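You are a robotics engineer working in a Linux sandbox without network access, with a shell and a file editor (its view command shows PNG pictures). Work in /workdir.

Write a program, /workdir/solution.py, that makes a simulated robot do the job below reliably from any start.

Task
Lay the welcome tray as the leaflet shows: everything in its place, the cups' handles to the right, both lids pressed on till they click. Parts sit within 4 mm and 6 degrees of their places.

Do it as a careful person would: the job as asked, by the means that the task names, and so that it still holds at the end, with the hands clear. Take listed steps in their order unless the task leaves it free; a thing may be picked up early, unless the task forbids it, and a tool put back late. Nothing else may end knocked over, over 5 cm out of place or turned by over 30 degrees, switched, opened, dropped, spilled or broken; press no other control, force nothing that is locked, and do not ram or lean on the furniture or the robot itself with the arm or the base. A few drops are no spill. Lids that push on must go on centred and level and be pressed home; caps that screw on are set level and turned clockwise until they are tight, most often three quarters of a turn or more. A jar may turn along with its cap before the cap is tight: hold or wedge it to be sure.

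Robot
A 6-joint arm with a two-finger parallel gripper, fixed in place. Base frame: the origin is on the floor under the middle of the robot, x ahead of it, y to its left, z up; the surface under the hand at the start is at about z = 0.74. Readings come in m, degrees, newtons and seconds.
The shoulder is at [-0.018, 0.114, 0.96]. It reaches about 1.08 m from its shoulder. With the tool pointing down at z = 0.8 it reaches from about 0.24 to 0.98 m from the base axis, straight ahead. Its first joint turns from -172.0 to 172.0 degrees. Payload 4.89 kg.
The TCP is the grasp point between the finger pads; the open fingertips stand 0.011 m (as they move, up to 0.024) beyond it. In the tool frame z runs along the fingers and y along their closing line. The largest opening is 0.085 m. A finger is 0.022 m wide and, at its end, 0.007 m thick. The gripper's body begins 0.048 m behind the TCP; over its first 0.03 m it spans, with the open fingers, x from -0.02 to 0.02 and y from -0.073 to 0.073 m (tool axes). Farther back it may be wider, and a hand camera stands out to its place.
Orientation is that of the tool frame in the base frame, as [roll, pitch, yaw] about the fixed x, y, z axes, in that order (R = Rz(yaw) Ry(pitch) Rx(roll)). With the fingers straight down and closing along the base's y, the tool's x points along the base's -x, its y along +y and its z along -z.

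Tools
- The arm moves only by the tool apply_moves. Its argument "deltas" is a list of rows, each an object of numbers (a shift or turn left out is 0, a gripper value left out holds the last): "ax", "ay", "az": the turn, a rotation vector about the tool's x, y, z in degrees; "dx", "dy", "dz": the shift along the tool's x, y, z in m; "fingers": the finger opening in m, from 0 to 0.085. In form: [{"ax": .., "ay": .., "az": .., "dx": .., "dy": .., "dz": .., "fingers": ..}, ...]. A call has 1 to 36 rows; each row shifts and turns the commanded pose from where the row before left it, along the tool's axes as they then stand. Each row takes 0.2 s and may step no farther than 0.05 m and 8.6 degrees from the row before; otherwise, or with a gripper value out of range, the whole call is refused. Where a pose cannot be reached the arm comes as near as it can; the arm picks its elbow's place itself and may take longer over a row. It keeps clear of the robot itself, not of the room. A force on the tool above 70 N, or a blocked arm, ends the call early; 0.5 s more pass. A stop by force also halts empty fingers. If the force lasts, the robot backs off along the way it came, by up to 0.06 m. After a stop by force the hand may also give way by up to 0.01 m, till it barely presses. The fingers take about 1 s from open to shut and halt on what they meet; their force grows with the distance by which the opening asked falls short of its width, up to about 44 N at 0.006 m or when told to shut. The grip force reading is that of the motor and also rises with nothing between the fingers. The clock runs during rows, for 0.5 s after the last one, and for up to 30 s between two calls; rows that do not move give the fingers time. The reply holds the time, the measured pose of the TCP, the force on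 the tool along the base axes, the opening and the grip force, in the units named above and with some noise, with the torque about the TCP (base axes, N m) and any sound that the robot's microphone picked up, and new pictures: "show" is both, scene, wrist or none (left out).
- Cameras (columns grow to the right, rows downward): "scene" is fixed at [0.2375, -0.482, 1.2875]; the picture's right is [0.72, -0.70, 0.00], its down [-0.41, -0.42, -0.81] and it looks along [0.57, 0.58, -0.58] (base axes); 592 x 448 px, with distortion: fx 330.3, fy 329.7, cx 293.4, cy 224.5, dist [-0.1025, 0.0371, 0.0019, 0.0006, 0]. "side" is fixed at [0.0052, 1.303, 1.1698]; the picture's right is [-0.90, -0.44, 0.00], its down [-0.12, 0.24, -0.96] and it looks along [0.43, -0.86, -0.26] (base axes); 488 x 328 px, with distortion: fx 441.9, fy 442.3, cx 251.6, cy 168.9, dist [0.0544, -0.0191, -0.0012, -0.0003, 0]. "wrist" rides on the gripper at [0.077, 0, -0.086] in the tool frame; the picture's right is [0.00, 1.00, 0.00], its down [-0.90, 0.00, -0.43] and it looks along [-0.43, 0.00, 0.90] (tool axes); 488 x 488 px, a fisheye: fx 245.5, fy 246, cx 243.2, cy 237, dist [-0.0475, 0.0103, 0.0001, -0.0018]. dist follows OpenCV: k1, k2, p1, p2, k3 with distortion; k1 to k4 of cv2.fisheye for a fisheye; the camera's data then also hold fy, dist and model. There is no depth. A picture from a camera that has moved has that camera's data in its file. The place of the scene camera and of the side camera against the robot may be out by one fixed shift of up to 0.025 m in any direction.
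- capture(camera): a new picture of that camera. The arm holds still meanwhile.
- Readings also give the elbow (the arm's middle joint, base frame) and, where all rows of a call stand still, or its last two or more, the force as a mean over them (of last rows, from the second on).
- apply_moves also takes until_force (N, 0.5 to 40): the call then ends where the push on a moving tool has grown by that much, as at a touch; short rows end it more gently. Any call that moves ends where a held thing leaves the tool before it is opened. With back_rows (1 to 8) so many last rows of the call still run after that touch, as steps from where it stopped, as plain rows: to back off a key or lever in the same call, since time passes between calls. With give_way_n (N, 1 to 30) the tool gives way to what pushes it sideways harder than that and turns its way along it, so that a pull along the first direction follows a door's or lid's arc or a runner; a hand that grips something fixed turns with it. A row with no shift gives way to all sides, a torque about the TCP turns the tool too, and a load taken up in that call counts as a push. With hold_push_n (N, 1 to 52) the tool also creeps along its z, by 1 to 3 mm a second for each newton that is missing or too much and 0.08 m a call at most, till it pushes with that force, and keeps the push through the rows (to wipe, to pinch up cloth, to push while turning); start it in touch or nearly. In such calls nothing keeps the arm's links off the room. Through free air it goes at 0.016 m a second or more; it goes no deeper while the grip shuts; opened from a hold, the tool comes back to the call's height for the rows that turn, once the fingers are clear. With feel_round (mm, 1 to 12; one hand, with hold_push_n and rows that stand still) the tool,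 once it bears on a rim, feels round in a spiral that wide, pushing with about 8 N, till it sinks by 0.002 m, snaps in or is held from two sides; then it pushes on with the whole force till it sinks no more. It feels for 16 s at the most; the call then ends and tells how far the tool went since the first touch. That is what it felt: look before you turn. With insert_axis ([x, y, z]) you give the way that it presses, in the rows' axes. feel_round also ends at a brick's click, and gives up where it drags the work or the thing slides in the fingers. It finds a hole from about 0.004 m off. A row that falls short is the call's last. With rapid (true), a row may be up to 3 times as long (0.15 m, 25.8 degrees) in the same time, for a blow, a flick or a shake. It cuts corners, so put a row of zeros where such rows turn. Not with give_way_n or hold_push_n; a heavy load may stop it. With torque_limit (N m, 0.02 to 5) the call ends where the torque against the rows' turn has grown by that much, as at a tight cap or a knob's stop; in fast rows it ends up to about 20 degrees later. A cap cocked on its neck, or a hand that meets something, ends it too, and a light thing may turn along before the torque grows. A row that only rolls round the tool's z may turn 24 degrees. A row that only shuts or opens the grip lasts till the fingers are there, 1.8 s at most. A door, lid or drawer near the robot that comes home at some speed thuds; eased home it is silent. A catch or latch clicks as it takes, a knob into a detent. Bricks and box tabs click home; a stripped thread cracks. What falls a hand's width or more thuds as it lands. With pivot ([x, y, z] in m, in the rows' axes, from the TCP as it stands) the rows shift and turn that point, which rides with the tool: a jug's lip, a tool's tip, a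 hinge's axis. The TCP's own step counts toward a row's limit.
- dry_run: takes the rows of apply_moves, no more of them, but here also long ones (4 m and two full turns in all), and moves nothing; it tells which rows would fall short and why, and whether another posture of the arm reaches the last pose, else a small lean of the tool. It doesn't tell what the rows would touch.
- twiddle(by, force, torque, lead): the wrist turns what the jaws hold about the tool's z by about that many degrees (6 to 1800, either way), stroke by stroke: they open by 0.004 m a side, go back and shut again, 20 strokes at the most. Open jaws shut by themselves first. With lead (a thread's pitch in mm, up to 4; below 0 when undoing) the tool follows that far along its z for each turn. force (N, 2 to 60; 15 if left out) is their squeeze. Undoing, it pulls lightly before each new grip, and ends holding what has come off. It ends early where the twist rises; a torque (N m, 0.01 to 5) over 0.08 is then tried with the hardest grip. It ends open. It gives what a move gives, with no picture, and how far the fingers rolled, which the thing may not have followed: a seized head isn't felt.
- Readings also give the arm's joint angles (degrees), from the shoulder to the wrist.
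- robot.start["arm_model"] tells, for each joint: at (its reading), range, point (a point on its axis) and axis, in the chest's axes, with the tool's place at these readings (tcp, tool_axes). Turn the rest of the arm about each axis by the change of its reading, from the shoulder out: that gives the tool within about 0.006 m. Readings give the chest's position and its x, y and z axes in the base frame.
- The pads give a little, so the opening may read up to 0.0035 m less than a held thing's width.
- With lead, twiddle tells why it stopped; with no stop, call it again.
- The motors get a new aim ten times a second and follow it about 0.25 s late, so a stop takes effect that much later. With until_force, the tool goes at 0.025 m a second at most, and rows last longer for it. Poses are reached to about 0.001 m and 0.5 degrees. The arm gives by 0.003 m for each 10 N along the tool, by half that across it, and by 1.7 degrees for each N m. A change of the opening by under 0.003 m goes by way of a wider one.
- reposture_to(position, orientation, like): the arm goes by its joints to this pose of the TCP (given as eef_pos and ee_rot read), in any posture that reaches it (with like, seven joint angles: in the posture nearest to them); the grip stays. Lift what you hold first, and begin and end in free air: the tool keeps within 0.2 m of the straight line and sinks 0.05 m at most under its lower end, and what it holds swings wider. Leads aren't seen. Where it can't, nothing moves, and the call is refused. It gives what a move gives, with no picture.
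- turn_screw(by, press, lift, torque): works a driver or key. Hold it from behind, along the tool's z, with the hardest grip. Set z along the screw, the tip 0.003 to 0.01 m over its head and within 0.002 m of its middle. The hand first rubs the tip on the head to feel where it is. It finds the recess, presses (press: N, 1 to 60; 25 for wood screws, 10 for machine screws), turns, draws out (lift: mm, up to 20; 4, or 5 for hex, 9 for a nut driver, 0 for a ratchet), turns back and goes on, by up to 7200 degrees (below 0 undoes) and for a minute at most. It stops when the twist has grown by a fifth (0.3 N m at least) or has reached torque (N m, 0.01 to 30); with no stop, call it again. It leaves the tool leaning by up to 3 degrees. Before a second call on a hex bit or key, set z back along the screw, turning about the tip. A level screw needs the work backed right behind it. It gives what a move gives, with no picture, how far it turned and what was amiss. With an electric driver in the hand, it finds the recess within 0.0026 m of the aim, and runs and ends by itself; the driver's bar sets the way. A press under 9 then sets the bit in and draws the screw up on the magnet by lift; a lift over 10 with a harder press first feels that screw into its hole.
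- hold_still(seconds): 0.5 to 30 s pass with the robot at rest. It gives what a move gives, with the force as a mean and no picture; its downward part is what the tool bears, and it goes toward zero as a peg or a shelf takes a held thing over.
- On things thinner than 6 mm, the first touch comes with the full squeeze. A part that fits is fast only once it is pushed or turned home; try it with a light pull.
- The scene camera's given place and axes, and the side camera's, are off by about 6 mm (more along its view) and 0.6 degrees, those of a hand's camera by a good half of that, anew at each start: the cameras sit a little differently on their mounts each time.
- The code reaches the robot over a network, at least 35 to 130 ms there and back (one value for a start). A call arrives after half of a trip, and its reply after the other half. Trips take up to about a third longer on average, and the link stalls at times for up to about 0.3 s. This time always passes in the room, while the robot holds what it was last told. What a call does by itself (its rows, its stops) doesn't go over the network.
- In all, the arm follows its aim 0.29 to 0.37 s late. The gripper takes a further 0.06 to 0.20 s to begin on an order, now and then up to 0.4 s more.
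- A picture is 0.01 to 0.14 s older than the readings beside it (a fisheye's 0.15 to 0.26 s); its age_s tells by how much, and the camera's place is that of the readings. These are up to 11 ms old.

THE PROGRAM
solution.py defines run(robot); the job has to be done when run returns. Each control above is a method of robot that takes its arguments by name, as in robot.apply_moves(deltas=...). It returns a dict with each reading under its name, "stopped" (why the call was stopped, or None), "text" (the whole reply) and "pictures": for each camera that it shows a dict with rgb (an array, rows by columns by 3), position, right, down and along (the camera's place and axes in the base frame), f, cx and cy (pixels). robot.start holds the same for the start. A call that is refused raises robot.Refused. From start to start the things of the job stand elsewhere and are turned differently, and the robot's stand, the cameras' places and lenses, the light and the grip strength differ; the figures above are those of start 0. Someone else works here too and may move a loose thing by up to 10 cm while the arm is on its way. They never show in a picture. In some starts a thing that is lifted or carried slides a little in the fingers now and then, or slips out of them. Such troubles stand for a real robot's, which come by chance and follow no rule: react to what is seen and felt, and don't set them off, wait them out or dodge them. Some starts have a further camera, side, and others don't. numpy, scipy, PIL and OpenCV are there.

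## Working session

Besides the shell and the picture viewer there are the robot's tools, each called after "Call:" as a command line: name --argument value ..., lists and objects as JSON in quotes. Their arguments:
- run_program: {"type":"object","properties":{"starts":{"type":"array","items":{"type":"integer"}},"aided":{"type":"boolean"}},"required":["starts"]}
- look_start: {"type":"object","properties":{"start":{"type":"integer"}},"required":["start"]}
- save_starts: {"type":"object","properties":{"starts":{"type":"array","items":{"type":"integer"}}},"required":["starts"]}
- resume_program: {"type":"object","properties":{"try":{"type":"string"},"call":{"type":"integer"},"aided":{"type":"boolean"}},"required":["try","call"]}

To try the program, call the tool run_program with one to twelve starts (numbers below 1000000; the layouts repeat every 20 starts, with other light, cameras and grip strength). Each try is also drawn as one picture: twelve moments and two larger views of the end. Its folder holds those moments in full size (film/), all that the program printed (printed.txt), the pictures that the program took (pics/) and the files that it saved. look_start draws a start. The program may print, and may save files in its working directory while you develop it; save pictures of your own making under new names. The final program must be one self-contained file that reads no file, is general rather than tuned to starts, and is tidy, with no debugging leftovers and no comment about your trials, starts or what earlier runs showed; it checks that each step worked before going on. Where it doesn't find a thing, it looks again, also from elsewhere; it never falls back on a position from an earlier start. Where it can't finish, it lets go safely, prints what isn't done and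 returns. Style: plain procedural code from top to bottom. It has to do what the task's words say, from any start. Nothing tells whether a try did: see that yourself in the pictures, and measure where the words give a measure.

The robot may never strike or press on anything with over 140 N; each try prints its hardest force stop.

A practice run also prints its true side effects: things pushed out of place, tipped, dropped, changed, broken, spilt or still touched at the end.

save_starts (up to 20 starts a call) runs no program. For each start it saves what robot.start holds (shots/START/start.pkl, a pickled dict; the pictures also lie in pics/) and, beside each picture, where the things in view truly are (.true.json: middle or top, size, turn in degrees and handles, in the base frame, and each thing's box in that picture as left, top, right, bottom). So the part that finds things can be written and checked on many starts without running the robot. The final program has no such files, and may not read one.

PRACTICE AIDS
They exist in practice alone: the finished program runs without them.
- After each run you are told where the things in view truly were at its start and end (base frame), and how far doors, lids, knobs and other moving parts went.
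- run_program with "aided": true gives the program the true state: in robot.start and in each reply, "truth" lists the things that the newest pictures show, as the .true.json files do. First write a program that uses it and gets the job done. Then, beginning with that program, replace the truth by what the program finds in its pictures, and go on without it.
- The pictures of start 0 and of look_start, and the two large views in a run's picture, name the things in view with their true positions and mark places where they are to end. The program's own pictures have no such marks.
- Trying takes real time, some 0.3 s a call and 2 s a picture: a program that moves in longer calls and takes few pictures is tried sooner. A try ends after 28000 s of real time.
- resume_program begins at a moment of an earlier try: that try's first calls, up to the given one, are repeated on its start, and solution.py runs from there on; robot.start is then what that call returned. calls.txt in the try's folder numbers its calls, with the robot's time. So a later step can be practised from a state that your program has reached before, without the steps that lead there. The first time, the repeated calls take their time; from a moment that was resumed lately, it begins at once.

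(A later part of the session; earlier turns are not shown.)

```bash
cd /workdir; cat src/a_head.py src/b_models.py
```

```text
"""Lay the welcome tray as the leaflet shows.

Lengths are in m and angles in degrees. A pose is a 4 x 4 matrix in the base frame.
Every thing has its origin in the middle of its foot, with z up through it.
"""
import cv2
import numpy as np
from scipy.spatial.transform import Rotation

TABLE = 0.74
X, Y, Z = np.eye(3)
DOWN = np.diag([-1.0, 1.0, -1.0, 1.0])


# ---------------------------------------------------------------- poses

def shift(x=0.0, y=0.0, z=0.0):
    pose = np.eye(4)
    pose[:3, 3] = x, y, z
    return pose


def turn(axis, degrees):
    pose = np.eye(4)
    pose[:3, :3] = cv2.Rodrigues(np.radians(degrees) * np.asarray(axis, float))[0]
    return pose


def inverse(pose):
    back = np.eye(4)
    back[:3, :3] = pose[:3, :3].T
    back[:3, 3] = -pose[:3, 3] @ pose[:3, :3]
    return back


def apply(pose, points):
    return np.asarray(points) @ pose[:3, :3].T + pose[:3, 3]


def from_twist(twist):
    """The pose for three shifts and a rotation vector in radians."""
    return shift(*twist[:3]) @ turn(twist[3:], np.degrees(1.0))


def to_twist(pose):
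    return np.r_[pose[:3, 3], Rotation.from_matrix(pose[:3, :3]).as_rotvec()]


def unit(vectors):
    return vectors / (np.linalg.norm(vectors, axis=-1, keepdims=True) + 1e-12)


def angle_between(a, b):
    return np.degrees(np.arctan2(np.linalg.norm(np.cross(a, b)), np.dot(a, b)))


def tilt_of(pose, upright=Z):
    return angle_between(pose[:3, 2], upright)


def heading(vector):
    return np.degrees(np.arctan2(vector[1], vector[0]))


def wrap(degrees):
    return (degrees + 180.0) % 360.0 - 180.0


# ---------------------------------------------------------------- shapes of the things
#
# solids: boxes and drums, for hiding and for clearance.
# edges:  rows of point, direction, weight, "shows in hue only", side from which it shows.
# skin:   points on the surface, by colour.
# mark:   colour, middle and size of the patch by which the thing is first spotted.
# period: the turn after which it looks the same again, 0 for a round thing.
# rods:   both ends and the radii of round pieces, whose outline depends on the view.
# hides:  the solids that hide its own edges.
# holds:  the ways to grasp it.
# falls:  the turns in which it may come to rest after a fall.
# rights: the tilt from which it rights itself when it is let go.

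ALL_ROUND = range(0, 360, 15)
LEANS = np.arange(-180, 180, 7.5)


def fingertip(opening):
    """How far the fingertips stand beyond the TCP."""
    return np.interp(opening, [0, 0.02, 0.04, 0.06, 0.075, 0.085], [0.0239, 0.0241, 0.0227, 0.0188, 0.0146, 0.0112])


def new_hold(grasp, width, cost=0.0, probe=False):
    """grasp: the tool's pose on the thing. probe: the fingertips first feel for what the thing lies on.

    askew: the hand comes leaning sideways by that much, and the pads tip the thing over to them.
    """
    return dict(grasp=grasp, width=width, cost=cost, probe=probe, askew=0)


def hold(point, bite, width, spins, cost=0.0, least_lean=0, most_lean=180):
    """Grasps whose fingertips reach past the point by the bite, turned and leaning all ways."""
    tip = shift(z=bite - fingertip(width))
    return [new_hold(shift(*point) @ turn(Z, spin) @ DOWN @ turn(Y, lean) @ tip, width, cost)
            for spin in spins for lean in LEANS if least_lean <= abs(lean) <= most_lean]


def pinch(corner, width, cost, most_lean=70, probe=False):
    """Grasps on a low thing: the pads shut along the pose's x, with their lowest corners at its origin."""
    tools = [DOWN @ turn(Y, lean) @ shift(0.011 * np.sign(lean), 0, -fingertip(width))
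             for lean in LEANS if abs(lean) <= most_lean]
    return [new_hold(corner @ turn(Z, spin) @ tool, width, cost, probe) for spin in (90, 270) for tool in tools]


def tool_on(thing, one):
    """The tool pose from which the thing is taken with that hold."""
    return thing["pose"] @ one["grasp"] @ turn(X, one["askew"])


def box(x, y, foot, top, half_x, half_y):
    return False, shift(x, y, (foot + top) / 2), np.array([half_x, half_y, (top - foot) / 2])


def drum(foot, top, radius):
    return True, shift(z=(foot + top) / 2), np.array([radius, radius, (top - foot) / 2])


def edge(points, directions, weight=1.0, hue=False, side=0.0):
    rows = np.zeros((len(points), 11))
    rows[:, :3], rows[:, 3:6], rows[:, 6], rows[:, 7], rows[:, 8:] = points, unit(directions), weight, hue, side
    return rows


def line(a, b, step=0.003, **marks):
    a, b = np.array(a, float), np.array(b, float)
    count = max(1, int(np.linalg.norm(b - a) / step))
    return edge(a + (np.arange(count)[:, None] + 1) / (count + 1) * (b - a), b - a, **marks)


def ring(x, y, z, radius, step=0.003, facing=0, stretch=1.0, side=0.0, **marks):
    angles = np.linspace(0, 2 * np.pi, 4 * int(np.pi * radius / step / 2 + 1), endpoint=False)
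    out = np.c_[np.cos(angles), np.sin(angles), 0 * angles]
    scale = [1, stretch, 1]
    return edge(radius * out * scale + [x, y, z], np.cross(Z, out) * scale, side=side + facing * out, **marks)


def foot_ring(radius, from_above=0.25):
    """The foot's edge, which is clear from below but in shadow from above."""
    below = ring(0, 0, 0, radius, side=-Z)
    return np.vstack([below, ring(0, 0, 0, radius, side=Z, weight=from_above)]) if from_above else below


def frame(x, y, z, half_x, half_y, facing=0, side=0.0, **marks):
    sides = []
    for out in (X, Y, -X, -Y):
        middle = [x, y, z] + out * [half_x, half_y, 0]
        along = np.cross(Z, out) * [half_x, half_y, 0]
        sides.append(line(middle - along, middle + along, side=side + facing * out, **marks))
    return np.vstack(sides)


def block(x, y, foot, top, half_x, half_y, **marks):
    posts = [line([x + i * half_x, y + j * half_y, foot], [x + i * half_x, y + j * half_y, top], **marks)
             for i in (-1, 1) for j in (-1, 1)]
    return np.vstack([frame(x, y, top, half_x, half_y, **marks), frame(x, y, foot, half_x, half_y, **marks)] + posts)


def coat(solid, step=0.008):
    """Points all over a solid."""
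    is_round, pose, half = solid
    spans = [np.linspace(-1, 1, 2 * int(h / step + 1) + 1)[1::2] * h for h in half]
    points = []
    for axis in (2,) if is_round else (0, 1, 2):
        faces = list(spans)
        faces[axis] = [-half[axis], half[axis]]
        points.append(np.stack(np.meshgrid(*faces), -1).reshape(-1, 3))
    if is_round:
        points = [points[0][np.hypot(points[0][:, 0], points[0][:, 1]) < 0.9 * half[0]]]
        points += [ring(0, 0, z, half[0], step)[:, :3] for z in spans[2]]
    return apply(pose, np.vstack(points))


def dots(*edges):
    return np.vstack(edges)[:, :3]


def moved_edges(pose, edges):
    return np.c_[apply(pose, edges[:, :3]), edges[:, 3:6] @ pose[:3, :3].T, edges[:, 6:8], edges[:, 8:] @ pose[:3, :3].T]


def tilted(tilts, sides=(0,)):
    """Turns that tip a thing over by the tilts, with its side of that heading up."""
    return [turn(Y, -tilt) @ turn(Z, -side) for tilt in tilts for side in sides]


def shape(solids, edges, skin, mark, period, rods=(), hides=None, holds=(), falls=(), rights=20):
    hull = np.vstack([coat(solid) for solid in solids])
    twins = [turn(Z, angle) for angle in range(0, 360, period or 15)]
    return dict(solids=solids, edges=np.vstack(edges), skin=skin, mark=mark, period=period, rods=rods,
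                hides=hides or solids, holds=holds, falls=list(falls), rights=rights,
                hull=hull, size=np.linalg.norm(hull, axis=1).max(), twins=twins)


TABLE_TOP = box(0, 0, 0, TABLE, 2, 2)
FLOOR, MAT = 0.008, 0.017
CANISTER_WELLS = [(0.050, 0.090), (0.135, 0.090)]
MILK_WELLS = [(-0.135, 0.017), (-0.045, 0.017), (0.045, 0.017), (0.135, 0.017)]
CUP_WELLS = [(-0.135, -0.075), (0.040, -0.075)]
RACK_WELL = (-0.088, 0.090)
SPOON_RESTS = [(-0.040, -0.0673), (0.140, -0.0673)]


def cradle(x, y, seat):
    """The bar and the two posts that hold a spoon's handle."""
    return [box(x, y, 0, seat, 0.0116, 0.003)] + [box(x + dx, y, 0, seat + 0.005, 0.0022, 0.003) for dx in (-0.0094, 0.0094)]


def tray_shape():
    wells = ([(*w, 0.025) for w in CANISTER_WELLS] + [(*w, 0.017) for w in MILK_WELLS]
             + [(*w, 0.0305) for w in CUP_WELLS])
    edges = [frame(0, 0, 0.027, 0.19, 0.135, facing=-1, step=0.008, weight=0.1)]
    for z, facing in ((MAT, 1), (FLOOR, -1)):
        edges += [ring(x, y, z, r, 0.004, facing, hue=True) for x, y, r in wells]
        edges.append(frame(*RACK_WELL, z, 0.08, 0.03, facing, step=0.004, hue=True))
    floors = dots(frame(*RACK_WELL, 0.012, 0.07, 0.02, step=0.02),
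                  *[ring(x, y, 0.012, r - 0.009, 0.015) for x, y, r in wells])
    mat = dots(frame(*RACK_WELL, MAT, 0.088, 0.037, step=0.02), frame(0, 0, MAT, 0.177, 0.122, step=0.03),
               *[ring(x, y, MAT, r + 0.008, 0.02) for x, y, r in wells])
    rim = [box(0, s * 0.132, 0, 0.027, 0.19, 0.003) for s in (-1, 1)]
    rim += [box(s * 0.187, 0, 0, 0.027, 0.003, 0.135) for s in (-1, 1)]
    cradles = []
    for x, y in [(x, y + dy) for x, y in SPOON_RESTS for dy in (0.003, -0.045)]:
        cradles += cradle(x, y, 0.0215)
        edges += [frame(x + dx, y, 0.0265, 0.0022, 0.003, step=0.002) for dx in (-0.0094, 0.0094)]
        edges += [frame(x, y, MAT, 0.0116, 0.003, facing=1), frame(x, y, 0.0215, 0.0072, 0.003)]
    return shape([box(0, 0, 0, MAT, 0.19, 0.135)] + rim + cradles, edges, dict(mat=mat, walnut=floors),
                 ("mat", MAT * Z, 0.07), 360, hides=rim + cradles)


def leaflet_shape():
    board = shift(z=0.134) @ turn(X, 60)
    edges = [frame(0, 0, 0, 0.21, 0.1485, step=0.012), frame(0.125, -0.104, 0, 0.048, 0.035, step=0.005)]
    dark = dots(frame(0.125, -0.104, 0, 0.044, 0.031, step=0.01), frame(-0.025, -0.1, 0, 0.04, 0.01, step=0.01))
    paper = dots(frame(0, 0, 0, 0.205, 0.143, step=0.03), frame(0.125, -0.1, 0, 0.06, 0.043, step=0.02))
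    tent = False, board @ shift(z=-0.06), np.array([0.21, 0.1485, 0.06])
    return shape([tent], [moved_edges(board, np.vstack(edges))], dict(mat=apply(board, dark), white=apply(board, paper)),
                 ("mat", apply(board, [0.125, -0.104, 0]), 0.02), 360)


def rack_shape():
    walls = [box(0, s * 0.026, 0, 0.036, 0.079, 0.003) for s in (-1, 1)]
    walls += [box(s * 0.076, 0, 0, 0.036, 0.003, 0.029) for s in (-1, 1)]
    inner = frame(0, 0, 0.036, 0.073, 0.023)
    edges = [block(0, 0, 0, 0.036, 0.079, 0.029), inner[np.abs(np.abs(inner[:, 0]) - 0.025) > 0.003]]
    for x, y in [(x, y) for x in (-0.025, 0.025) for y in (-0.0245, 0.0245)]:
        notch = frame(x, y, 0.036, 0.0027, 0.0015, step=0.001)
        edges.append(notch[np.abs(notch[:, 1]) > 0.0231])
    skin = dots(frame(0, 0, 0.036, 0.0765, 0.0272, step=0.004), *[frame(0, 0, z, 0.079, 0.029, step=0.012) for z in (0.012, 0.026)])
    holds = [hold((x, 0, 0.03), 0.008, 0.058, (0, 180), 35 * abs(x)) for x in (0, -0.015, 0.015, -0.03, 0.03)]
    holds += [hold((0, y, 0.027), 0.01, 0.006, (0, 180), 1.5, most_lean=45) for y in (-0.026, 0.026)]
    return shape(walls + [box(0, 0, 0, 0.004, 0.079, 0.029)], edges, dict(wood=skin), ("wood", 0.025 * Z, 0.025), 180,
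                 holds=sum(holds, []), falls=tilted([25], [90]) + tilted([12]))


def divider_shape():
    body = box(0, 0, 0, 0.054, 0.002, 0.025)
    edges = [line([x, -0.021, z], [x, 0.021, z]) for x in (-0.002, 0.002) for z in (0, 0.054)]
    edges += [line([x, y, 0.004], [x, y, 0.05]) for x in (-0.002, 0.002) for y in (-0.025, 0.025)]
    corners = [(np.array([-0.002, y, z]), np.array([0.002, y, z]), 0.004) for y in (-0.021, 0.021) for z in (0.004, 0.05)]
    cross = [box(0, 0, 0.004, 0.05, 0.002, 0.025), box(0, 0, 0, 0.054, 0.002, 0.021)]
    holds = hold((0, 0, 0.046), 0.008, 0.004, (90, 270), most_lean=70)
    for face in (turn(Y, 90) @ shift(z=-0.0008), turn(Y, -90) @ shift(z=-0.0008)):
        holds += pinch(shift(z=0.049) @ face @ turn(Z, 90), 0.05, 1, probe=True)
        holds += pinch(shift(z=0.027) @ face @ turn(Z, 90), 0.05, 1, 15, probe=True)
        holds += pinch(shift(z=0.027) @ face, 0.054, 1, 15, probe=True)
    flip = shift(z=0.054) @ turn(X, 180)
    holds += [dict(one, grasp=flip @ one["grasp"]) for one in holds]
    falls = tilted((18, 36, 54, 72, 90), (0, 90)) + [turn(Y, -tilt) @ turn(X, 90) for tilt in (25, 50, 72)]
    divider = shape([body], edges, dict(brown=coat(body)), ("brown", 0.035 * Z, 0.008), 180, corners, cross,
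                    holds, falls, 2)
    return dict(divider, twins=divider["twins"] + [flip @ twin for twin in divider["twins"]])


def pack_shape(colour):
    carton = box(0, 0, 0.0003, 0.0717, 0.0206, 0.0206)
    leaf = np.array([(8, 39.5), (-2, 35.7), (-8.3, 30.7), (-10.2, 24.5), (-8, 19.2), (-2, 20.2), (3.5, 25), (6, 32), (8, 39.5)])
    plain = [(x, z) for x in (-14, 14) for z in (4, 20, 24, 32, 40)] + [(-4, 43), (0, 43), (4, 43), (0, 4), (0, 15), (0, 69)]
    leaf, plain = (np.insert(points, 1, -20.6, axis=1) / 1000 for points in (leaf, np.array(plain, float)))
    sides = [turn(Z, angle) for angle in range(0, 360, 90)]
    edges = [block(0, 0, 0.0003, 0.0717, 0.0206, 0.0206)]
    edges += [moved_edges(side, line(a, b, side=-Y)) for side in sides for a, b in zip(leaf, leaf[1:])]
    skin = np.vstack([apply(side, plain) for side in sides] + [dots(frame(0, 0, z, 0.014, 0.014, step=0.007)) for z in (0, 0.072)])
    holds = hold((0, 0, 0.056), 0.014, 0.042, range(0, 360, 90))
    holds += [dict(one, cost=2.5, askew=askew) for one in holds for askew in (-10, 10)]
    holds += hold((0, 0, 0.036), 0.012, 0.042, range(0, 360, 90), 0.3, least_lean=30)
    holds += [dict(one, grasp=shift(z=0.036) @ turn(X, 90) @ one["grasp"]) for one in hold((0, 0, 0), 0.004, 0.072, (0, 180), 2)]
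    return shape([box(0, 0, 0, 0.072, 0.021, 0.021)], edges, {colour: skin}, (colour, 0.05 * Z, 0.012), 90, [],
                 [carton], holds, tilted((25, 55, 90, 120, 180)))


def canister_shape(colour):
    body = drum(0, 0.06, 0.024)
    edges = [ring(0, 0, 0.06, 0.0238), ring(0, 0, 0.06, 0.0206), foot_ring(0.0235)]
    holds = hold((0, 0, 0.042), 0.014, 0.048, ALL_ROUND) + hold((0, 0, 0.03), 0.012, 0.048, ALL_ROUND, -0.3, 30)
    return shape([body], edges, {colour: coat(body, 0.01)}, (colour, 0.045 * Z, 0.012), 0,
                 [(0.003 * Z, 0.058 * Z, 0.024)], holds=holds, falls=tilted((25, 55, 90, 120, 180)), rights=25)


def lid_shape():
    solids = [drum(0, 0.008, 0.0205), drum(0.008, 0.0135, 0.0245), drum(0.0135, 0.026, 0.0075)]
    edges = [ring(0, 0, 0.0135, 0.0245, facing=-1), ring(0, 0, 0.008, 0.0245, facing=1),
             ring(0, 0, 0.026, 0.0075, 0.002), foot_ring(0.0205, 0)]
    holds = hold((0, 0, 0.022), 0.006, 0.016, ALL_ROUND, most_lean=60)
    holds += hold((0, 0, 0.011), 0.005, 0.049, ALL_ROUND, 2, least_lean=30)
    return shape(solids, edges, dict(wood=coat(solids[1])), ("wood", 0.014 * Z, 0.012), 0,
                 [(0.015 * Z, 0.025 * Z, 0.0078)], holds=holds, falls=tilted((25, 55, 90, 145, 180)), rights=50)


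def milk_shape():
    solids = [drum(0, 0.012, 0.0152), drum(0.012, 0.027, 0.0164), drum(0.027, 0.028, 0.0184)]
    edges = [ring(0, 0, 0.028, 0.0184, 0.002), ring(0, 0, 0.028, 0.0142, 0.002), foot_ring(0.0152)]
    white = np.vstack([coat(drum(0, 0.027, 0.0162)), dots(ring(0, 0, 0.028, 0.011))])
    holds = hold((0, 0, 0.0265), 0.0135, 0.0368, ALL_ROUND) + hold((0, 0, 0.0265), 0.008, 0.0368, ALL_ROUND, 0.3)
    holds += hold((0, 0, 0.013), 0.004, 0.033, ALL_ROUND, 0.3, least_lean=90)
    return shape(solids, edges, dict(white=white, blue=dots(ring(0, 0, 0.028, 0.0163))), ("blue", 0.028 * Z, 0.014), 0,
                 [(0.001 * Z, 0.025 * Z, 0.0152, 0.0171)], holds=holds, falls=tilted((25, 55, 84, 150, 180)), rights=30)


def cup_shape():
    body, handle = drum(0, 0.072, 0.0297), box(0.0425, 0, 0.02, 0.063, 0.014, 0.004)
    bow = np.array([(31, 0, 59.5), (43, 0, 59.3), (49.5, 0, 55), (52, 0, 48), (52, 0, 35), (47.5, 0, 27), (31, 0, 23.5)]) / 1000
    edges = [ring(0, 0, 0.072, 0.0297), ring(0, 0, 0.072, 0.027), foot_ring(0.028)]
    wall = dots(*[ring(0, 0, z, 0.0297, 0.012) for z in (0.012, 0.036, 0.06)], ring(0, 0, 0.072, 0.0283, 0.012),
                ring(0, 0, 0, 0.018, 0.005), *[line(a, b, 0.002) for a, b in zip(bow, bow[1:])])
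    rods = [(0.008 * Z, 0.07 * Z, 0.0297)] + [(a, b, 0.0037) for a, b in zip(bow, bow[1:])]
    holds = []
    for spin in ALL_ROUND:
        cost = 0 if 30 < abs(wrap(spin + 180)) < 75 else 0.6  # The handle shows best ahead and to one side.
        holds += hold((0, 0, 0.054), 0.014, 0.059, [spin], cost)
        holds += hold((0, 0, 0.034), 0.01, 0.059, [spin], cost - 0.3, least_lean=30)
    falls = tilted([90], range(-120, 121, 40)) + tilted([25], range(0, 360, 90)) + tilted([180])
    return shape([body, handle], edges, dict(teal=wall, glaze=dots(ring(0, 0, 0.072, 0.018, 0.01))),
                 ("teal", 0.04 * Z, 0.018), 360, rods, [body], holds, falls, 25)


def spoon_shape():
    handle, bowl = box(0, -0.0225, 0, 0.009, 0.006, 0.0345), box(0, 0.04, 0.001, 0.007, 0.011, 0.017)
    edges = [ring(0, 0.0398, 0.007, 0.0117, stretch=1.4, weight=0.5)]
    for z, out in ((0.0087, Z), (0.0003, -Z)):
        edges += [frame(0, -0.0225, z, 0.0057, 0.0342, facing=-1), frame(0, -0.0225, z, 0.0057, 0.0342, side=-out)]
    wood = [frame(0, -0.0225, z, 0.003, 0.031, step=0.006) for z in (0, 0.009)]
    wood += [line([x, -0.054, 0.0045], [x, 0.009, 0.0045], 0.006) for x in (-0.006, 0.006)]
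    skin = dict(wood=dots(*wood), steel=dots(ring(0, 0.04, 0.007, 0.007, stretch=1.4)))
    holds = [hold((0, y, 0.005), bite, 0.012, (90, 270), cost + 60 * abs(y + 0.021), most_lean=30)
             for bite, cost in ((0.005, 0), (0.003, 0.9), (0.0005, 3)) for y in (-0.021, -0.026, -0.016)]
    holds += [pinch(shift(0, y, 0.0045) @ turn(Y, roll) @ shift(z=-0.003), 0.009 if roll % 180 else 0.012, cost)
              for roll in range(0, 360, 90) for y, cost in ((-0.021, 1.5), (-0.046, 2.5), (0.0, 2.5))]
    falls = tilted((35, 90, 145), (0, 180)) + tilted([180]) + tilted((12, 168), (90, 270))
    return shape([handle, bowl], edges, skin, ("wood", np.array([0, -0.0225, 0.009]), 0.008), 360, [], [handle],
                 sum(holds, []), falls, 70)


def stand_shape(plate, solids, part, slots, period):
    """A stand is found together with the two parts in its slots."""
    half = plate[2]
    edges = [block(0, 0, 0, 2 * half[2], half[0], half[1])] + [moved_edges(slot, part["edges"]) for slot in slots]
    skin = {colour: np.vstack([apply(slot, points) for slot in slots]) for colour, points in part["skin"].items()}
    skin["wood"] = np.vstack([coat(plate, 0.012), skin.get("wood", np.zeros((0, 3)))])
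    hides = [plate] + [(False, slot @ pose, size) for slot in slots for _, pose, size in part["hides"]]
    return dict(shape(solids, edges, skin, ("wood", 2 * half[2] * Z, 0.02), period, hides=hides), slots=slots)


def divider_stand_shape(divider):
    solids = [box(0, 0, 0, 0.004, 0.045, 0.032), box(0, 0, 0, 0.016, 0.0213, 0.032)]
    for side in (-1, 1):
        solids += [box(side * 0.036, 0, 0, 0.016, 0.009, 0.032), box(0, side * 0.029, 0, 0.016, 0.045, 0.003)]
    slots = [shift(x, 0, 0.004) for x in (-0.024, 0.024)]
    return stand_shape(box(0, 0, 0, 0.016, 0.045, 0.032), solids, divider, slots, 180)


def spoon_stand_shape(spoon):
    plate = box(0, 0, 0, 0.004, 0.0355, 0.0335)
    cradles = [solid for x in (-0.022, 0.022) for y in (-0.024, 0.024) for solid in cradle(x, y, 0.01)]
    return stand_shape(plate, [plate] + cradles, spoon, [shift(x, 0.021, 0.01) for x in (-0.022, 0.022)], 360)


SHAPES = {"tray": tray_shape(), "leaflet": leaflet_shape(), "rack": rack_shape(), "divider": divider_shape(),
          "red pack": pack_shape("red"), "green pack": pack_shape("green"), "yellow pack": pack_shape("yellow"),
          "coffee canister": canister_shape("coffee"), "sugar canister": canister_shape("white"),
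          "lid": lid_shape(), "milk": milk_shape(), "cup": cup_shape(), "spoon": spoon_shape()}
SHAPES["divider stand"] = divider_stand_shape(SHAPES["divider"])
SHAPES["spoon stand"] = spoon_stand_shape(SHAPES["spoon"])


def new_thing(kind, pose, lost=False):
    """base: what it has been put on. home: where it last rested. failed: grasps that did not work."""
    return dict(kind=kind, shape=SHAPES[kind], pose=pose, home=pose, base=None, lost=lost, searches=0, failed=[])


def nearest_twin(thing, pose):
    """Of the poses in which the thing looks just as it does, the one that is turned most like the given one."""
    twins = [thing["pose"] @ twin for twin in thing["shape"]["twins"]]
    return max(twins, key=lambda twin: (twin * pose)[:3, :3].sum())


def solids_of(things, key="solids"):
    return [(is_round, thing["pose"] @ pose, half) for thing in things
            for is_round, pose, half in thing["shape"][key]]


def distance_to(solids, points):
    """How far each point is from the nearest of the solids; below 0 inside."""
    nearest = np.ones(len(points))
    for is_round, pose, half in solids:
        gaps = np.abs((points - pose[:3, 3]) @ pose[:3, :3])
        gaps = np.c_[np.hypot(gaps[:, 0], gaps[:, 1]), gaps[:, 2]] - half[1:] if is_round else gaps - half
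        nearest = np.minimum(nearest, np.linalg.norm(np.maximum(gaps, 0), axis=1) + np.minimum(gaps.max(1), 0))
    return nearest


def hidden(solids, points, eye, margin=-0.0004):
    """Which points lie behind one of the solids, seen from the eye."""
    behind = np.zeros(len(points), bool)
    for is_round, pose, half in solids:
        half = np.maximum(half + margin, 1e-4)
        start = (points - pose[:3, 3]) @ pose[:3, :3]
        ray = (eye - pose[:3, 3]) @ pose[:3, :3] - start + 1e-9
        a, b = (-half - start) / ray, (half - start) / ray
        enter, leave = np.minimum(a, b).max(1), np.maximum(a, b).min(1)
        if is_round:
            length = (ray[:, :2] ** 2).sum(1)
            closest = -(start[:, :2] * ray[:, :2]).sum(1) / length
            spread = np.sqrt(np.maximum(closest ** 2 - ((start[:, :2] ** 2).sum(1) - half[0] ** 2) / length, 0))
            enter, leave = np.maximum(enter, closest - spread), np.minimum(leave, closest + spread)
        behind |= (leave > np.maximum(enter, 0)) & (enter < 1)
    return behind


# ---------------------------------------------------------------- shape of the hand

CAMERA = shift(0.077, 0, -0.086) @ turn(Y, -25.55) @ turn(Z, 90)


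def finger_links(opening):
    """One finger as bars in the tool frame: both ends as (y, z), radius, half width along x."""
    y, z = opening / 2, fingertip(opening)
    knuckle = [np.interp(opening, [0, 0.045, 0.085], values) for values in ([0.056, 0.063, 0.066], [-0.064, -0.08, -0.098])]
    return [((y + 0.0035, z - 0.0035), (y + 0.0035, z - 0.036), 0.0035, 0.011),
            ((y + 0.008, z - 0.013), (y + 0.008, z - 0.04), 0.004, 0.009),
            ((y + 0.007, z - 0.043), (0.0127, -0.076), 0.007, 0.0195),
            ((y + 0.025, z - 0.049), knuckle, 0.007, 0.0135),
            ((y + 0.009, z - 0.043), (y + 0.025, z - 0.049), 0.007, 0.0135)]


def hand_solids(opening):
    solids = [box(0, 0, -0.1, -0.05, 0.02, 0.024), box(0, 0, -0.1, -0.06, 0.02, 0.036)]
    for side in (-1, 1):
        for a, b, radius, width in finger_links(opening):
            a, b = np.array([0, side * a[0], a[1]]), np.array([0, side * b[0], b[1]])
            pose = shift(*(a + b) / 2) @ turn(X, np.degrees(np.arctan2(a[1] - b[1], b[2] - a[2])))
            solids.append((False, pose, np.array([width, radius, np.linalg.norm(b - a) / 2 + radius])))
    return solids


def hand_balls(opening):
    """The hand as balls in the tool frame: x, y, z, radius. The finger pads come first."""
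    balls = []
    for a, b, radius, width in finger_links(opening):
        for y, z in np.linspace(a, b, 6):
            balls += [(x, side * y, z, radius) for side in (-1, 1) for x in np.linspace(radius - width, width - radius, 3)]
    balls += [(x, y, -0.06, 0.012) for x in (-0.009, 0.009) for y in (-0.018, 0, 0.018)]
    balls += [(0, 0, z, 0.042) for z in (-0.11, -0.14, -0.17, -0.2)] + [(0, 0, -0.242, 0.06)]
    balls += [(-0.04, 0, -0.1, 0.022), (0.055, 0, -0.112, 0.015), (0.082, 0, -0.098, 0.026)]
    return np.array(balls)
```

```bash
cd /workdir; cat src/c_vision.py src/d_find.py
```

```text
# ---------------------------------------------------------------- pictures

# Colours against the table's: middle and spread of log(red / green), log(blue / green), log(brightness).
COLOURS = {
    "mat": [((-0.035, 0.115, -1.2), (0.04, 0.05, 0.35))],
    "walnut": [((0.15, -0.02, -1.1), (0.06, 0.09, 0.4))],
    "wood": [((0.18, -0.24, -0.5), (0.045, 0.07, 0.3))],
    "brown": [((0.2, -0.15, -1.05), (0.05, 0.065, 0.35)), ((0.125, 0.0, -0.68), (0.045, 0.045, 0.25))],
    "coffee": [((0.2, -0.14, -1.2), (0.07, 0.08, 0.45)), ((0.07, -0.05, -0.8), (0.025, 0.04, 0.35)),
               ((0.33, -0.22, -1.5), (0.05, 0.07, 0.4))],
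    "red": [((0.85, 0.0, -0.8), (0.25, 0.08, 0.4))],
    "green": [((-0.5, -0.34, -0.75), (0.17, 0.1, 0.4))],
    "yellow": [((0.15, -1.1, -0.45), (0.06, 0.25, 0.4))],
    "white": [((-0.015, 0.06, -0.2), (0.025, 0.04, 0.25)), ((-0.04, 0.16, 0.1), (0.04, 0.05, 0.25))],
    "blue": [((-0.25, 0.44, -0.3), (0.1, 0.12, 0.3)), ((-0.55, 0.66, -0.5), (0.15, 0.12, 0.3)),
             ((-0.2, 0.34, -0.9), (0.09, 0.1, 0.4))],
    "teal": [((-0.35, 0.07, -0.65), (0.14, 0.06, 0.35)), ((-0.75, 0.1, -1.3), (0.2, 0.06, 0.5))],
    "glaze": [((-0.08, 0.08, -0.6), (0.04, 0.04, 0.4)), ((0.0, 0.03, -0.75), (0.035, 0.035, 0.3))],
    "steel": [((-0.045, 0.09, -0.3), (0.025, 0.04, 0.35))]}


def project(view, points):
    """Pixels of base frame points in the hand's fisheye picture."""
    seen = (points - view["eye"]) @ view["axes"].T
    off = np.hypot(seen[..., 0], seen[..., 1]) + 1e-12
    angle = np.arctan2(off, seen[..., 2])
    k, squared = view["dist"], np.minimum(angle, 1.3) ** 2
    scale = angle * (1 + squared * (k[0] + squared * (k[1] + squared * (k[2] + squared * k[3])))) / off
    return seen[..., :2] * scale[..., None] * view["focal"] + view["centre"]


def pixel_slopes(view, points):
    """Pixels of the points, and their change per m along x, y and z."""
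    pixels = project(view, points[:, None] + np.vstack([np.zeros(3), 1e-5 * np.eye(3)]))
    return pixels[:, 0], (pixels[:, 1:] - pixels[:, :1]) / 1e-5


def sample(image, pixels, smooth=cv2.INTER_LINEAR):
    """Values of an image at a two-dimensional array of pixels."""
    return cv2.remap(image, pixels.astype(np.float32), None, smooth)


def mount_view(view, mount):
    """Place the view's camera, given the error of its mount (a pose in the camera's own axes)."""
    camera = view["given"] @ mount
    view["eye"], view["axes"] = camera[:3, 3], camera[:3, :3].T


def make_view(picture, tool, opening, mount):
    """The hand camera's picture with its place, and a mask of the pixels that the hand leaves free."""
    view = dict(given=tool @ CAMERA, rgb=picture["rgb"], dist=picture["dist"], maps={},
                focal=np.array([picture["f"], picture["fy"]]), centre=np.array([picture["cx"], picture["cy"]]))
    mount_view(view, mount)
    height, width = view["rgb"].shape[:2]
    free = np.zeros((height, width), np.uint8)
    cv2.circle(free, (width // 2, height // 2), int(0.47 * min(height, width)), 1, -1)
    for _, pose, half in hand_solids(opening):
        corners = np.stack(np.meshgrid(*[np.linspace(-h, h, 3) for h in half]), -1).reshape(-1, 3)
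        outline = cv2.convexHull(np.round(project(view, apply(tool @ pose, corners))).astype(np.int32))
        cv2.fillConvexPoly(free, outline, 0)
    free[int(0.8 * height):] = 0
    view["free"] = cv2.erode(free, np.ones((3, 3))).astype(np.float32)
    return view


def table_colour(views):
    """The commonest bright colour where the table is."""
    spots = np.stack(np.meshgrid(np.arange(0.45, 0.9, 0.01), np.arange(-0.7, 0.7, 0.01), [TABLE]), -1)[:, :, 0]
    colours = []
    for view in views:
        pixels = project(view, spots)
        colours.append(sample(view["rgb"], pixels)[sample(view["free"], pixels) > 0.99])
    colours = np.vstack(colours).astype(float)
    colours = colours[colours[:, 1] > np.median(colours[:, 1])]
    warmth = np.log(colours[:, 1] / (colours[:, 2] + 1))
    return np.median(colours[warmth > np.percentile(warmth, 30)], axis=0)


def grain_of(tones):
    """Direction (as a doubled angle) and clearness of the edge at each pixel."""
    level = cv2.GaussianBlur(tones[..., 0], (0, 0), 2.0) + 0.15
    dx, dy = (cv2.Sobel(tones, cv2.CV_32F, *order, scale=1 / 8) / level[..., None] for order in ((1, 0), (0, 1)))
    tensor = np.dstack([(dx * dx - dy * dy).sum(2), 2 * (dx * dy).sum(2), (dx * dx + dy * dy).sum(2)])
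    tensor = cv2.GaussianBlur(tensor, (0, 0), 0.7)
    return tensor[..., :2] / (tensor[..., 2:] + 0.025 ** 2)


def doubled(normals):
    return np.c_[normals[:, 0] ** 2 - normals[:, 1] ** 2, 2 * normals[:, 0] * normals[:, 1]]


def develop(view, table):
    """Add the pictures that the searches work on: colour against the table's, and edges."""
    rgb = view["rgb"] / table.astype(np.float32)
    red, green, blue = cv2.split(cv2.GaussianBlur(rgb, (0, 0), 0.6))
    light = (red + green + blue) / 3
    view["tint"] = np.log(np.dstack([(red + 0.03) / (green + 0.03), (blue + 0.03) / (green + 0.03), light + 0.03]))
    view["tones"] = np.dstack([light, 1.5 * (red - green), 1.5 * (green - blue)])
    view["hue"] = 2 * (red * 1.08 - blue * 0.8)
    view["grain"] = grain_of(view["tones"])
    view["busy"] = np.minimum(1, 4 * cv2.GaussianBlur(np.linalg.norm(view["grain"], axis=2), (0, 0), 6))
    return view


def colour_map(view, colour):
    """How well each pixel fits the colour, from 0 to 1."""
    if colour not in view["maps"]:
        best = 0
        for middle, spread in COLOURS[colour]:
            best = np.maximum(best, 1 / (1 + (((view["tint"] - np.float32(middle)) / np.float32(spread)) ** 2).sum(2) ** 2 / 25))
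        view["maps"][colour] = best
    return view["maps"][colour]


# ---------------------------------------------------------------- fitting a shape to its edges

def outline(thing, eye):
    """The thing's edges that face the eye, in the base frame."""
    local_eye = apply(inverse(thing["pose"]), eye)
    edges = [thing["shape"]["edges"]]
    for a, b, *radii in thing["shape"]["rods"]:
        axis, flare = unit(b - a), (radii[-1] - radii[0]) / np.linalg.norm(b - a)
        along = (local_eye - a) @ axis
        towards = local_eye - a - along * axis
        inside = (radii[0] + flare * along) / np.linalg.norm(towards)
        for side in (-1, 1) if abs(inside) < 0.9 else ():
            out = inside * unit(towards) + side * np.sqrt(1 - inside ** 2) * np.cross(axis, unit(towards))
            edges.append(line(a + radii[0] * out, b + radii[-1] * out))
    edges = np.vstack(edges)
    edges = moved_edges(thing["pose"], edges[((local_eye - edges[:, :3]) * edges[:, 8:]).sum(1) >= 0])
    return edges[~hidden(solids_of([thing], "hides"), edges[:, :3], eye)]


def in_sight(view, points, others):
    if not len(points):
        return np.zeros(0, bool)
    return (sample(view["free"], project(view, points)[None])[0] > 0.99) & ~hidden(others, points, view["eye"], 0.002)


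def blockers(thing, things, view):
    """The solids of other things that may stand between the thing and the eye."""
    others = [other for other in things if other is not thing and not other["lost"]]
    ray = view["eye"] - thing["pose"][:3, 3]
    places = np.reshape([other["pose"][:3, 3] for other in others], (-1, 3)) - thing["pose"][:3, 3]
    gaps = np.linalg.norm(places - np.clip(places @ ray / (ray @ ray), 0, 1)[:, None] * ray, axis=1)
    return solids_of([other for other, gap in zip(others, gaps) if gap < thing["shape"]["size"] + other["shape"]["size"]])


def edges_in_view(thing, view, others, most=1000):
    """Points, marks, pixels, pixel slopes and picture normals of the edges that show."""
    edges = outline(thing, view["eye"])
    edges = edges[in_sight(view, edges[:, :3], others)]
    edges = edges[::len(edges) // most + 1]
    pixels, slopes = pixel_slopes(view, edges[:, :3])
    along = unit(np.einsum("ni,nij->nj", edges[:, 3:6], slopes))
    return edges, pixels, slopes, np.c_[along[:, 1], -along[:, 0]]


def edge_misses(thing, view, others, reach):
    """For each edge point: its place, its pixels across the edge per m, the miss in pixels, a weight."""
    edges, pixels, slopes, normals = edges_in_view(thing, view, others)
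    if not len(edges):
        return np.zeros((0, 3)), np.zeros((0, 3)), np.zeros(0), np.zeros(0)
    steps = np.arange(-reach - 2, reach + 2.01, 0.25)
    strip = pixels[:, None] + steps[:, None] * normals[:, None]
    along = np.c_[-normals[:, 1], normals[:, 0]][:, None]
    tones, hue = (sum(sample(view[key], strip + k * along, cv2.INTER_CUBIC) for k in (-1, 0, 1)) / 3 for key in ("tones", "hue"))
    rise = np.where(edges[:, 7:8] > 0, np.abs(hue[:, 4:] - hue[:, :-4]), np.linalg.norm(tones[:, 4:] - tones[:, :-4], axis=2))
    steps = steps[2:-2]
    strength = rise / (tones[..., 0].mean(1, keepdims=True) + 0.15)
    is_peak = np.zeros(rise.shape, bool)
    is_peak[:, 2:-2] = (rise[:, 2:-2] >= rise[:, 1:-3]) & (rise[:, 2:-2] > rise[:, 3:-1])
    merit = is_peak * sample(view["free"], strip)[:, 2:-2] * strength / (strength + 0.08) * np.exp(-0.5 * (steps / reach) ** 2)
    rows, best = np.arange(len(edges)), np.clip(merit.argmax(1), 2, len(steps) - 3)
    before, peak, after = (rise[rows, best + k] for k in (-2, 0, 2))
    miss = steps[best] + np.clip(0.25 * (after - before) / np.maximum(2 * peak - before - after, 1e-6), -0.4, 0.4)
    clear = (merit.max(1) > 0) * strength[rows, best] ** 2 / (strength[rows, best] ** 2 + 0.04 ** 2)
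    return edges[:, :3], np.einsum("nij,nj->ni", slopes, normals), miss, clear * edges[:, 6]


def twist_rows(points, slopes, pivot):
    """How the misses change with a twist of the points in the pivot's frame."""
    return np.c_[slopes @ pivot[:3, :3], np.cross(points - pivot[:3, 3], slopes) @ pivot[:3, :3]]


def robust_step(rows, misses, weights, spread, so_far, tolerance):
    """The least squares step that heeds misses within the tolerance and the expected spread."""
    step = np.zeros(rows.shape[1])
    for _ in range(6):
        heed = weights / (1 + ((misses - rows @ step) / tolerance) ** 2)
        step = np.linalg.solve((rows.T * heed) @ rows + np.diag(spread ** -2.0), (rows.T * heed) @ misses - so_far / spread ** 2)
    return step


def spread_of(x=0.0, y=0.0, z=0.0, about_x=0.0, about_y=0.0, about_z=0.0):
    return np.maximum(np.r_[x, y, z, np.radians([about_x, about_y, about_z])], 1e-7)


def fit(thing, views, things, spread, pivot=None, reaches=(4, 3, 2, 1.5)):
    """Move the thing onto its edges in the views, within the spread about the pivot."""
    pivot = shift(*thing["pose"][:3, 3]) if pivot is None else pivot
    start, twist = thing["pose"], np.zeros(6)
    others = [blockers(thing, things, view) for view in views]
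    for reach in reaches:
        found = [edge_misses(thing, view, near, reach) for view, near in zip(views, others)]
        points, slopes, misses, weights = (np.concatenate(column) for column in zip(*found))
        twist += robust_step(twist_rows(points, slopes, pivot), misses, weights, spread, twist, reach / 3)
        thing["pose"] = pivot @ from_twist(twist) @ inverse(pivot) @ start


def upright(thing):
    return tilt_of(thing["pose"]) < 8


def fit_on_table(thing, views, things):
    fit(thing, views, things, spread_of(0.02, 0.02, about_z=10 if thing["shape"]["period"] else 0))


def fit_mount(things, views, mount, reaches):
    """Find the error of the camera's mount together with the things' places on the table."""
    spread = np.r_[spread_of(0.01, 0.01, 0.01, 1, 1, 1), np.tile(spread_of(0.02, 0.02, about_z=5), len(things))]
    for reach in reaches:
        pivots, found = [shift(*thing["pose"][:3, 3]) for thing in things], []
        for view in views:
            for index, (thing, pivot) in enumerate(zip(things, pivots), 1):
                points, slopes, misses, weights = edge_misses(thing, view, blockers(thing, things, view), reach)
                rows = np.zeros((len(points), len(spread)))
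                rows[:, :6] = -twist_rows(points, slopes, view["given"] @ mount)
                rows[:, 6 * index:6 * index + 6] = twist_rows(points, slopes, pivot)
                found.append((rows, misses, weights))
        rows, misses, weights = (np.concatenate(column) for column in zip(*found))
        so_far = np.r_[to_twist(mount), np.zeros(6 * len(things))]
        steps = robust_step(rows, misses, weights, spread, so_far, reach / 3).reshape(-1, 6)
        mount = mount @ from_twist(steps[0])
        for thing, pivot, step in zip(things, pivots, steps[1:]):
            thing["pose"] = pivot @ from_twist(step) @ inverse(pivot) @ thing["pose"]
        for view in views:
            mount_view(view, mount)
    return mount


# ---------------------------------------------------------------- finding things

CERTAIN, LIKELY, PRESENT, TRAY_SEEN, ABSENT = 0.66, 0.53, 0.45, 0.4, 0.3


def middle_of(thing):
    return apply(thing["pose"], thing["shape"]["mark"][1])


def centre_of(thing):
    return apply(thing["pose"], thing["shape"]["hull"].mean(0))


def best_views(views, point, count):
    """The views that show the point largest."""
    shown = [view for view in views if in_sight(view, point[None], [])[0]]
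    return sorted(shown, key=lambda view: np.linalg.norm(view["eye"] - point))[:count]


def skin_in_view(thing, eye):
    """The thing's points that face the eye, by colour; the colours of its top count only from well above."""
    from_above = unit(apply(inverse(thing["pose"]), eye))[2] > 0.4
    skin = {colour: apply(thing["pose"], points) for colour, points in thing["shape"]["skin"].items()
            if from_above or colour not in ("blue", "glaze")}
    return {colour: points[~hidden(solids_of([thing], "hides"), points, eye)] for colour, points in skin.items()}


def likeness(thing, views, things, shifts=np.zeros((1, 3)), most=500):
    """How well the views show the thing's edges and colours, from 0 to 1, for each shift of it."""
    edge_sum, edge_count, skin_sum, skin_count = 0.0, 3.0, {}, {}
    for view in views:
        others = blockers(thing, things, view)
        edges, pixels, slopes, normals = edges_in_view(thing, view, others, most)
        if len(edges):
            grain = sample(view["grain"], pixels + np.tensordot(shifts, slopes, (1, 1))).reshape(len(shifts), -1)
            edge_sum += grain @ (doubled(normals) * edges[:, 6:7]).ravel()
            edge_count += edges[:, 6].sum()
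        for colour, points in skin_in_view(thing, view["eye"]).items():
            points = points[in_sight(view, points, others)]
            if len(points):
                pixels, slopes = pixel_slopes(view, points[::2 * len(points) // most + 1])
                fits = sample(colour_map(view, colour), pixels + np.tensordot(shifts, slopes, (1, 1)))
                skin_sum[colour] = skin_sum.get(colour, 0) + fits.sum(1)
                skin_count[colour] = skin_count.get(colour, 0.5) + len(pixels)
    skins = [skin_sum[colour] / skin_count[colour] for colour in skin_sum] or [np.zeros(len(shifts))]
    return np.sqrt(np.maximum(edge_sum / edge_count + 0.05, 0) / 1.05 * np.prod(skins, axis=0) ** (1 / len(skins)))


def likely_spots(colour, height, size, views, middle, span):
    """Where, at that height, the colour and edges come together; the best first."""
    steps = np.arange(-span, span, 0.004)
    spots = np.stack(np.meshgrid(middle[0] + steps, middle[1] + steps, [height]), -1)[:, :, 0]
    total, weight = 0.0, 0.5
    for view in views:
        pixels = project(view, spots)
        seen = sample(view["free"], pixels) * (0.4 / np.linalg.norm(spots - view["eye"], axis=2)) ** 4
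        total, weight = total + seen * sample(colour_map(view, colour) * view["busy"], pixels), weight + seen
    likely = cv2.GaussianBlur(total / weight, (0, 0), size / 0.004)
    peaks = (likely == cv2.dilate(likely, np.ones((5, 5)))) & (likely > 0.04)
    return spots[peaks][np.argsort(-likely[peaks])]


def sweep(kind, spot, views, things):
    """The upright thing, turned and shifted to where it best explains the views round the spot."""
    shape = SHAPES[kind]
    mark = shape["mark"][1] * [1, 1, 0]
    size = np.linalg.norm((shape["hull"] - mark)[:, :2], axis=1).max()
    step, span = np.clip(size / 30, 0.002, 0.005), np.clip(2 * shape["mark"][2], 0.02, 0.07)
    shifts = np.stack(np.meshgrid(*[np.arange(-span, span + step / 2, step)] * 2, [0]), -1).reshape(-1, 3)
    best = -1, None
    for yaw in np.arange(0, max(shape["period"], 1), np.clip(np.degrees(0.006 / size), 4, 12)):
        thing = new_thing(kind, shift(*spot[:2], TABLE) @ turn(Z, yaw) @ shift(*-mark))
        scores = likeness(thing, views, things, shifts, most=70)
        if scores.max() > best[0]:
            best = scores.max(), shift(*shifts[scores.argmax()]) @ thing["pose"]
    return new_thing(kind, best[1])


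def overlaps(thing, things):
    """Whether the thing takes up room that another one has."""
    return np.mean(distance_to(solids_of(things), apply(thing["pose"], thing["shape"]["hull"])) < -0.002) > 0.04


def search(kind, views, things, middle, span):
    """The upright thing of that kind that the views show best round the middle, besides the known things."""
    colour, mark, size = SHAPES[kind]["mark"]
    spots = likely_spots(colour, TABLE + mark[2], size, views, middle, span)
    best = dict(likeness=0.0)
    for spot in spots[distance_to(solids_of(things), spots) > 0.002][:8 if SHAPES[kind]["period"] else 60]:
        near = best_views(views, spot, 3)
        if near and best["likeness"] < CERTAIN:
            thing = sweep(kind, spot, near, things)
            fit_on_table(thing, near, things)
            thing["likeness"] = likeness(thing, near, things)[0]
            if thing["likeness"] > best["likeness"] and not overlaps(thing, things):
                best = thing
    return best


# ---------------------------------------------------------------- finding a thing that has fallen

CELL, LAYER, LAYERS, SPAN = 0.003, 0.004, 8, 0.13
LOOK_ALIKES = dict(cup=[turn(Z, angle) for angle in range(20, 360, 20)],
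                   divider=[shift(z=0.027) @ turn(X, 90) @ shift(z=-0.027)],
                   spoon=[shift(z=0.0045) @ turn(Y, angle) @ shift(z=-0.0045) for angle in range(45, 360, 45)])


def fuse(views, colours, things, middle, count):
    """Level edges and colours as all the views see them in cells over the table, the known things left out."""
    steps = (np.arange(2 * count) - count + 0.5) * CELL / 2
    layers, solids = [], solids_of(things)
    for height in TABLE + LAYER * np.arange(32):
        cells = np.stack(np.meshgrid(middle[0] + steps, middle[1] + steps, [height]), -1)[:, :, 0]
        total, weight = 0.0, 0.5
        for view in views:
            pixels = project(view, cells)
            seen = sample(view["free"], pixels)[..., None]
            maps = [grain_of(sample(view["tones"], pixels))] + [sample(colour_map(view, c), pixels) for c in colours]
            total, weight = total + seen * np.dstack(maps), weight + seen
        layer = cv2.resize(total / weight, (count, count), interpolation=cv2.INTER_AREA)
        level = [solid for solid in solids if abs(solid[1][2, 3] - height) < np.abs(solid[1][2, :3]) @ solid[2] + LAYER]
        taken = distance_to(level, cells[::2, ::2].reshape(-1, 3)) < 0.0015
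        layers.append(layer * ~taken.reshape(count, count, 1))
    return np.ascontiguousarray(np.moveaxis(layers, 3, 0))


def match(thing, volume, rim):
    """How well the thing, as seen from above, fits the cells at each shift: up, along y and along x."""
    eye, count = shift(*thing["pose"][:2, 3], TABLE + 0.5)[:3, 3], volume.shape[2] - 2 * rim

    def add_up(channel, points, weights):
        total = np.zeros((LAYERS, count, count), np.float32)
        cells = np.round(np.maximum((points - [0, 0, TABLE]) / [CELL, CELL, LAYER] + [rim, rim, 0], 0)).astype(int)
        for (x, y, z), weight in zip(cells, weights.astype(np.float32)):
            total += weight * volume[channel, z:z + LAYERS, y:y + count, x:x + count]
        return total

    edges = outline(thing, eye)
    edges = edges[::len(edges) // 50 + 1]
    weights = -doubled(edges[:, 3:5]) * edges[:, 6:7]
    weights /= np.linalg.norm(weights, axis=1).sum()
    score = np.maximum(add_up(0, edges[:, :3], weights[:, 0]) + add_up(1, edges[:, :3], weights[:, 1]), 0)
    skin = {colour: points[::len(points) // 16 + 1] for colour, points in skin_in_view(thing, eye).items() if len(points)}
    for colour, points in skin.items():
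        channel = 2 + list(thing["shape"]["skin"]).index(colour)
        score *= add_up(channel, points, np.ones(len(points)) / len(points)) ** (1 / len(skin))
    return score


def on_table(thing, pose):
    """The pose moved up or down till the thing touches the table."""
    return shift(z=TABLE - apply(pose, thing["shape"]["hull"])[:, 2].min()) @ pose


def guesses(thing, views, things, middle):
    """For each way of coming to rest, the poses round the middle that match the views best."""
    shape, poses = thing["shape"], []
    jogs = np.stack(np.meshgrid(*[[-0.002, 0, 0.002]] * 3), -1).reshape(-1, 3)
    size = np.linalg.norm(shape["hull"] - shape["hull"].mean(0), axis=1).max()
    rim, half = int(size / CELL) + 2, int(SPAN / CELL)
    volume = fuse(views, shape["skin"], things, middle, 2 * (half + rim) + 1)
    for rest in [np.eye(4)] + shape["falls"]:
        peaks = []
        for yaw in np.arange(0, max(shape["period"], 1) if rest[2, 2] > 0.99 else 360, min(12, np.degrees(0.006 / size))):
            pose = on_table(thing, turn(Z, yaw) @ rest @ shift(*-shape["hull"].mean(0)))
            scores = match(dict(thing, pose=pose), volume, rim)
            z, y, x = np.unravel_index(scores.argmax(), scores.shape)
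            pose = shift(*middle + CELL * np.array([x - half, y - half]), LAYER * z) @ pose
            scores = likeness(dict(thing, pose=pose), views, things, jogs, most=70)
            peaks.append((scores.max(), shift(*jogs[scores.argmax()]) @ pose))
        poses += [pose for _, pose in sorted(peaks, key=lambda peak: -peak[0])[:3]]
    return poses


def share_in_sight(view, thing, things):
    """The share of the thing's near side that the view should show."""
    points = apply(thing["pose"], thing["shape"]["hull"])
    points = points[~hidden(solids_of([thing]), points, view["eye"])]
    return in_sight(view, points, blockers(thing, things, view)).sum() / max(1, len(points))


def settled(thing, pose, views, things, tilt=10):
    """The thing fitted from the pose; it counts for less if it floats, sinks in, hardly shows or is another one."""
    thing = dict(thing, pose=pose)
    fit(thing, views, things, spread_of(0.01, 0.01, 0.01, tilt, tilt, 10), shift(*centre_of(thing)), (6, 4, 3, 2, 1.5))
    gap = distance_to(solids_of(things) + [TABLE_TOP], apply(thing["pose"], thing["shape"]["hull"])).min()
    shown = sum(share_in_sight(view, thing, things) for view in views)
    alike = solids_of([other for other in things if other["kind"] == thing["kind"]])
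    if distance_to(alike, centre_of(thing)[None])[0] < 0.001:
        shown = 0
    doubt = np.interp(abs(gap), [0.001, 0.003, 0.023], [0, 0.02, 0.3])
    thing["likeness"] = likeness(thing, views, things)[0] * min(1, np.sqrt(shown / 2.2)) - doubt
    return thing


def most_like(candidates):
    return max(candidates, key=lambda thing: thing["likeness"])


def bowl_opens_up(spoon, views, things):
    """What a hollow bowl mirrors seems to float over it; what its back mirrors seems to lie under it."""
    patch = np.vstack([ring(0, 0.04, 0.0045, radius, 0.001, stretch=1.4)[:, :3] for radius in np.arange(1, 12) / 1000])
    patch, agreement = apply(spoon["pose"], patch), {}
    views = [view for view in views if in_sight(view, patch, solids_of(things)).mean() > 0.7]
    for height in np.r_[-12:-1, 2:13] / 1000 if len(views) > 1 else []:
        shades = np.array([sample(view["tones"], project(view, patch[None] + height * Z))[0, :, 0] for view in views])
        agreement[height] = np.linalg.norm(unit(shades - shades.mean(1, keepdims=True)).sum(0))
    return max(agreement, key=agreement.get, default=1) > 0


def seam_is_at_foot(canister, views, things):
    """A lying canister's ends look much alike, but a seam runs round it near its top."""
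    seams = [dict(canister["shape"], edges=ring(0, 0, z, 0.024, facing=1), rods=[]) for z in (0.046, 0.014)]
    at_top, at_foot = (likeness(dict(canister, shape=seam), views, things)[0] for seam in seams)
    return at_foot > at_top + 0.1


def search_fallen(thing, views, things, middle):
    """The thing in whatever pose the views show it best round the middle."""
    if not views:
        return dict(thing, likeness=0.0)
    things = [other for other in things if np.linalg.norm(other["pose"][:2, 3] - middle) < 0.4]
    poses = [thing["pose"], thing["home"]] + guesses(thing, views, things, middle)
    best = most_like(settled(thing, pose, views, things) for pose in poses)
    for _ in range(2):
        pivot = shift(*centre_of(best))
        jogs = [turn(axis, sign * 10) for axis in (X, Y) for sign in (-1, 1)] + [shift(z=-0.006), shift(z=0.006)]
        poses = [pivot @ jog @ inverse(pivot) @ best["pose"] for jog in jogs]
        poses += [best["pose"] @ look_alike for look_alike in LOOK_ALIKES.get(thing["kind"], [])]
        best = most_like([best] + [settled(thing, pose, views, things) for pose in poses])
    if thing["kind"] == "spoon" and abs(best["pose"][2, 2]) > 0.4:
        if abs(best["pose"][2, 1]) < 0.07:
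            best = squared_up(best, np.sign(best["pose"][2, 2]) * Z, views, things)
        if bowl_opens_up(best, views, things) != (best["pose"][2, 2] > 0):
            best["pose"] = best["pose"] @ shift(z=0.009) @ turn(Y, 180)
    if "canister" in thing["kind"] and abs(best["pose"][2, 2]) < 0.5 and seam_is_at_foot(best, views, things):
        best["pose"] = best["pose"] @ shift(z=0.06) @ turn(Y, 180)
    best["pose"] = nearest_twin(best, thing["home"])
    return squared_up(best, Z, views, things) if tilt_of(best["pose"]) < 20 else best


def squared_up(thing, up, views, things):
    """The thing with its z turned that way, and set on the table if close to it, unless the views gainsay that."""
    pivot, now = shift(*centre_of(thing)), thing["pose"][:3, 2]
    pose = pivot @ turn(unit(np.cross(now, up)), angle_between(now, up)) @ inverse(pivot) @ thing["pose"]
    square = most_like(settled(thing, start, views, things, tilt=0) for start in (pose, on_table(thing, pose)))
    resting = on_table(square, square["pose"])
    if abs((resting - square["pose"])[2, 3]) < 0.002:
        square["pose"] = resting
    return square if square["likeness"] > thing["likeness"] - 0.04 else thing
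```

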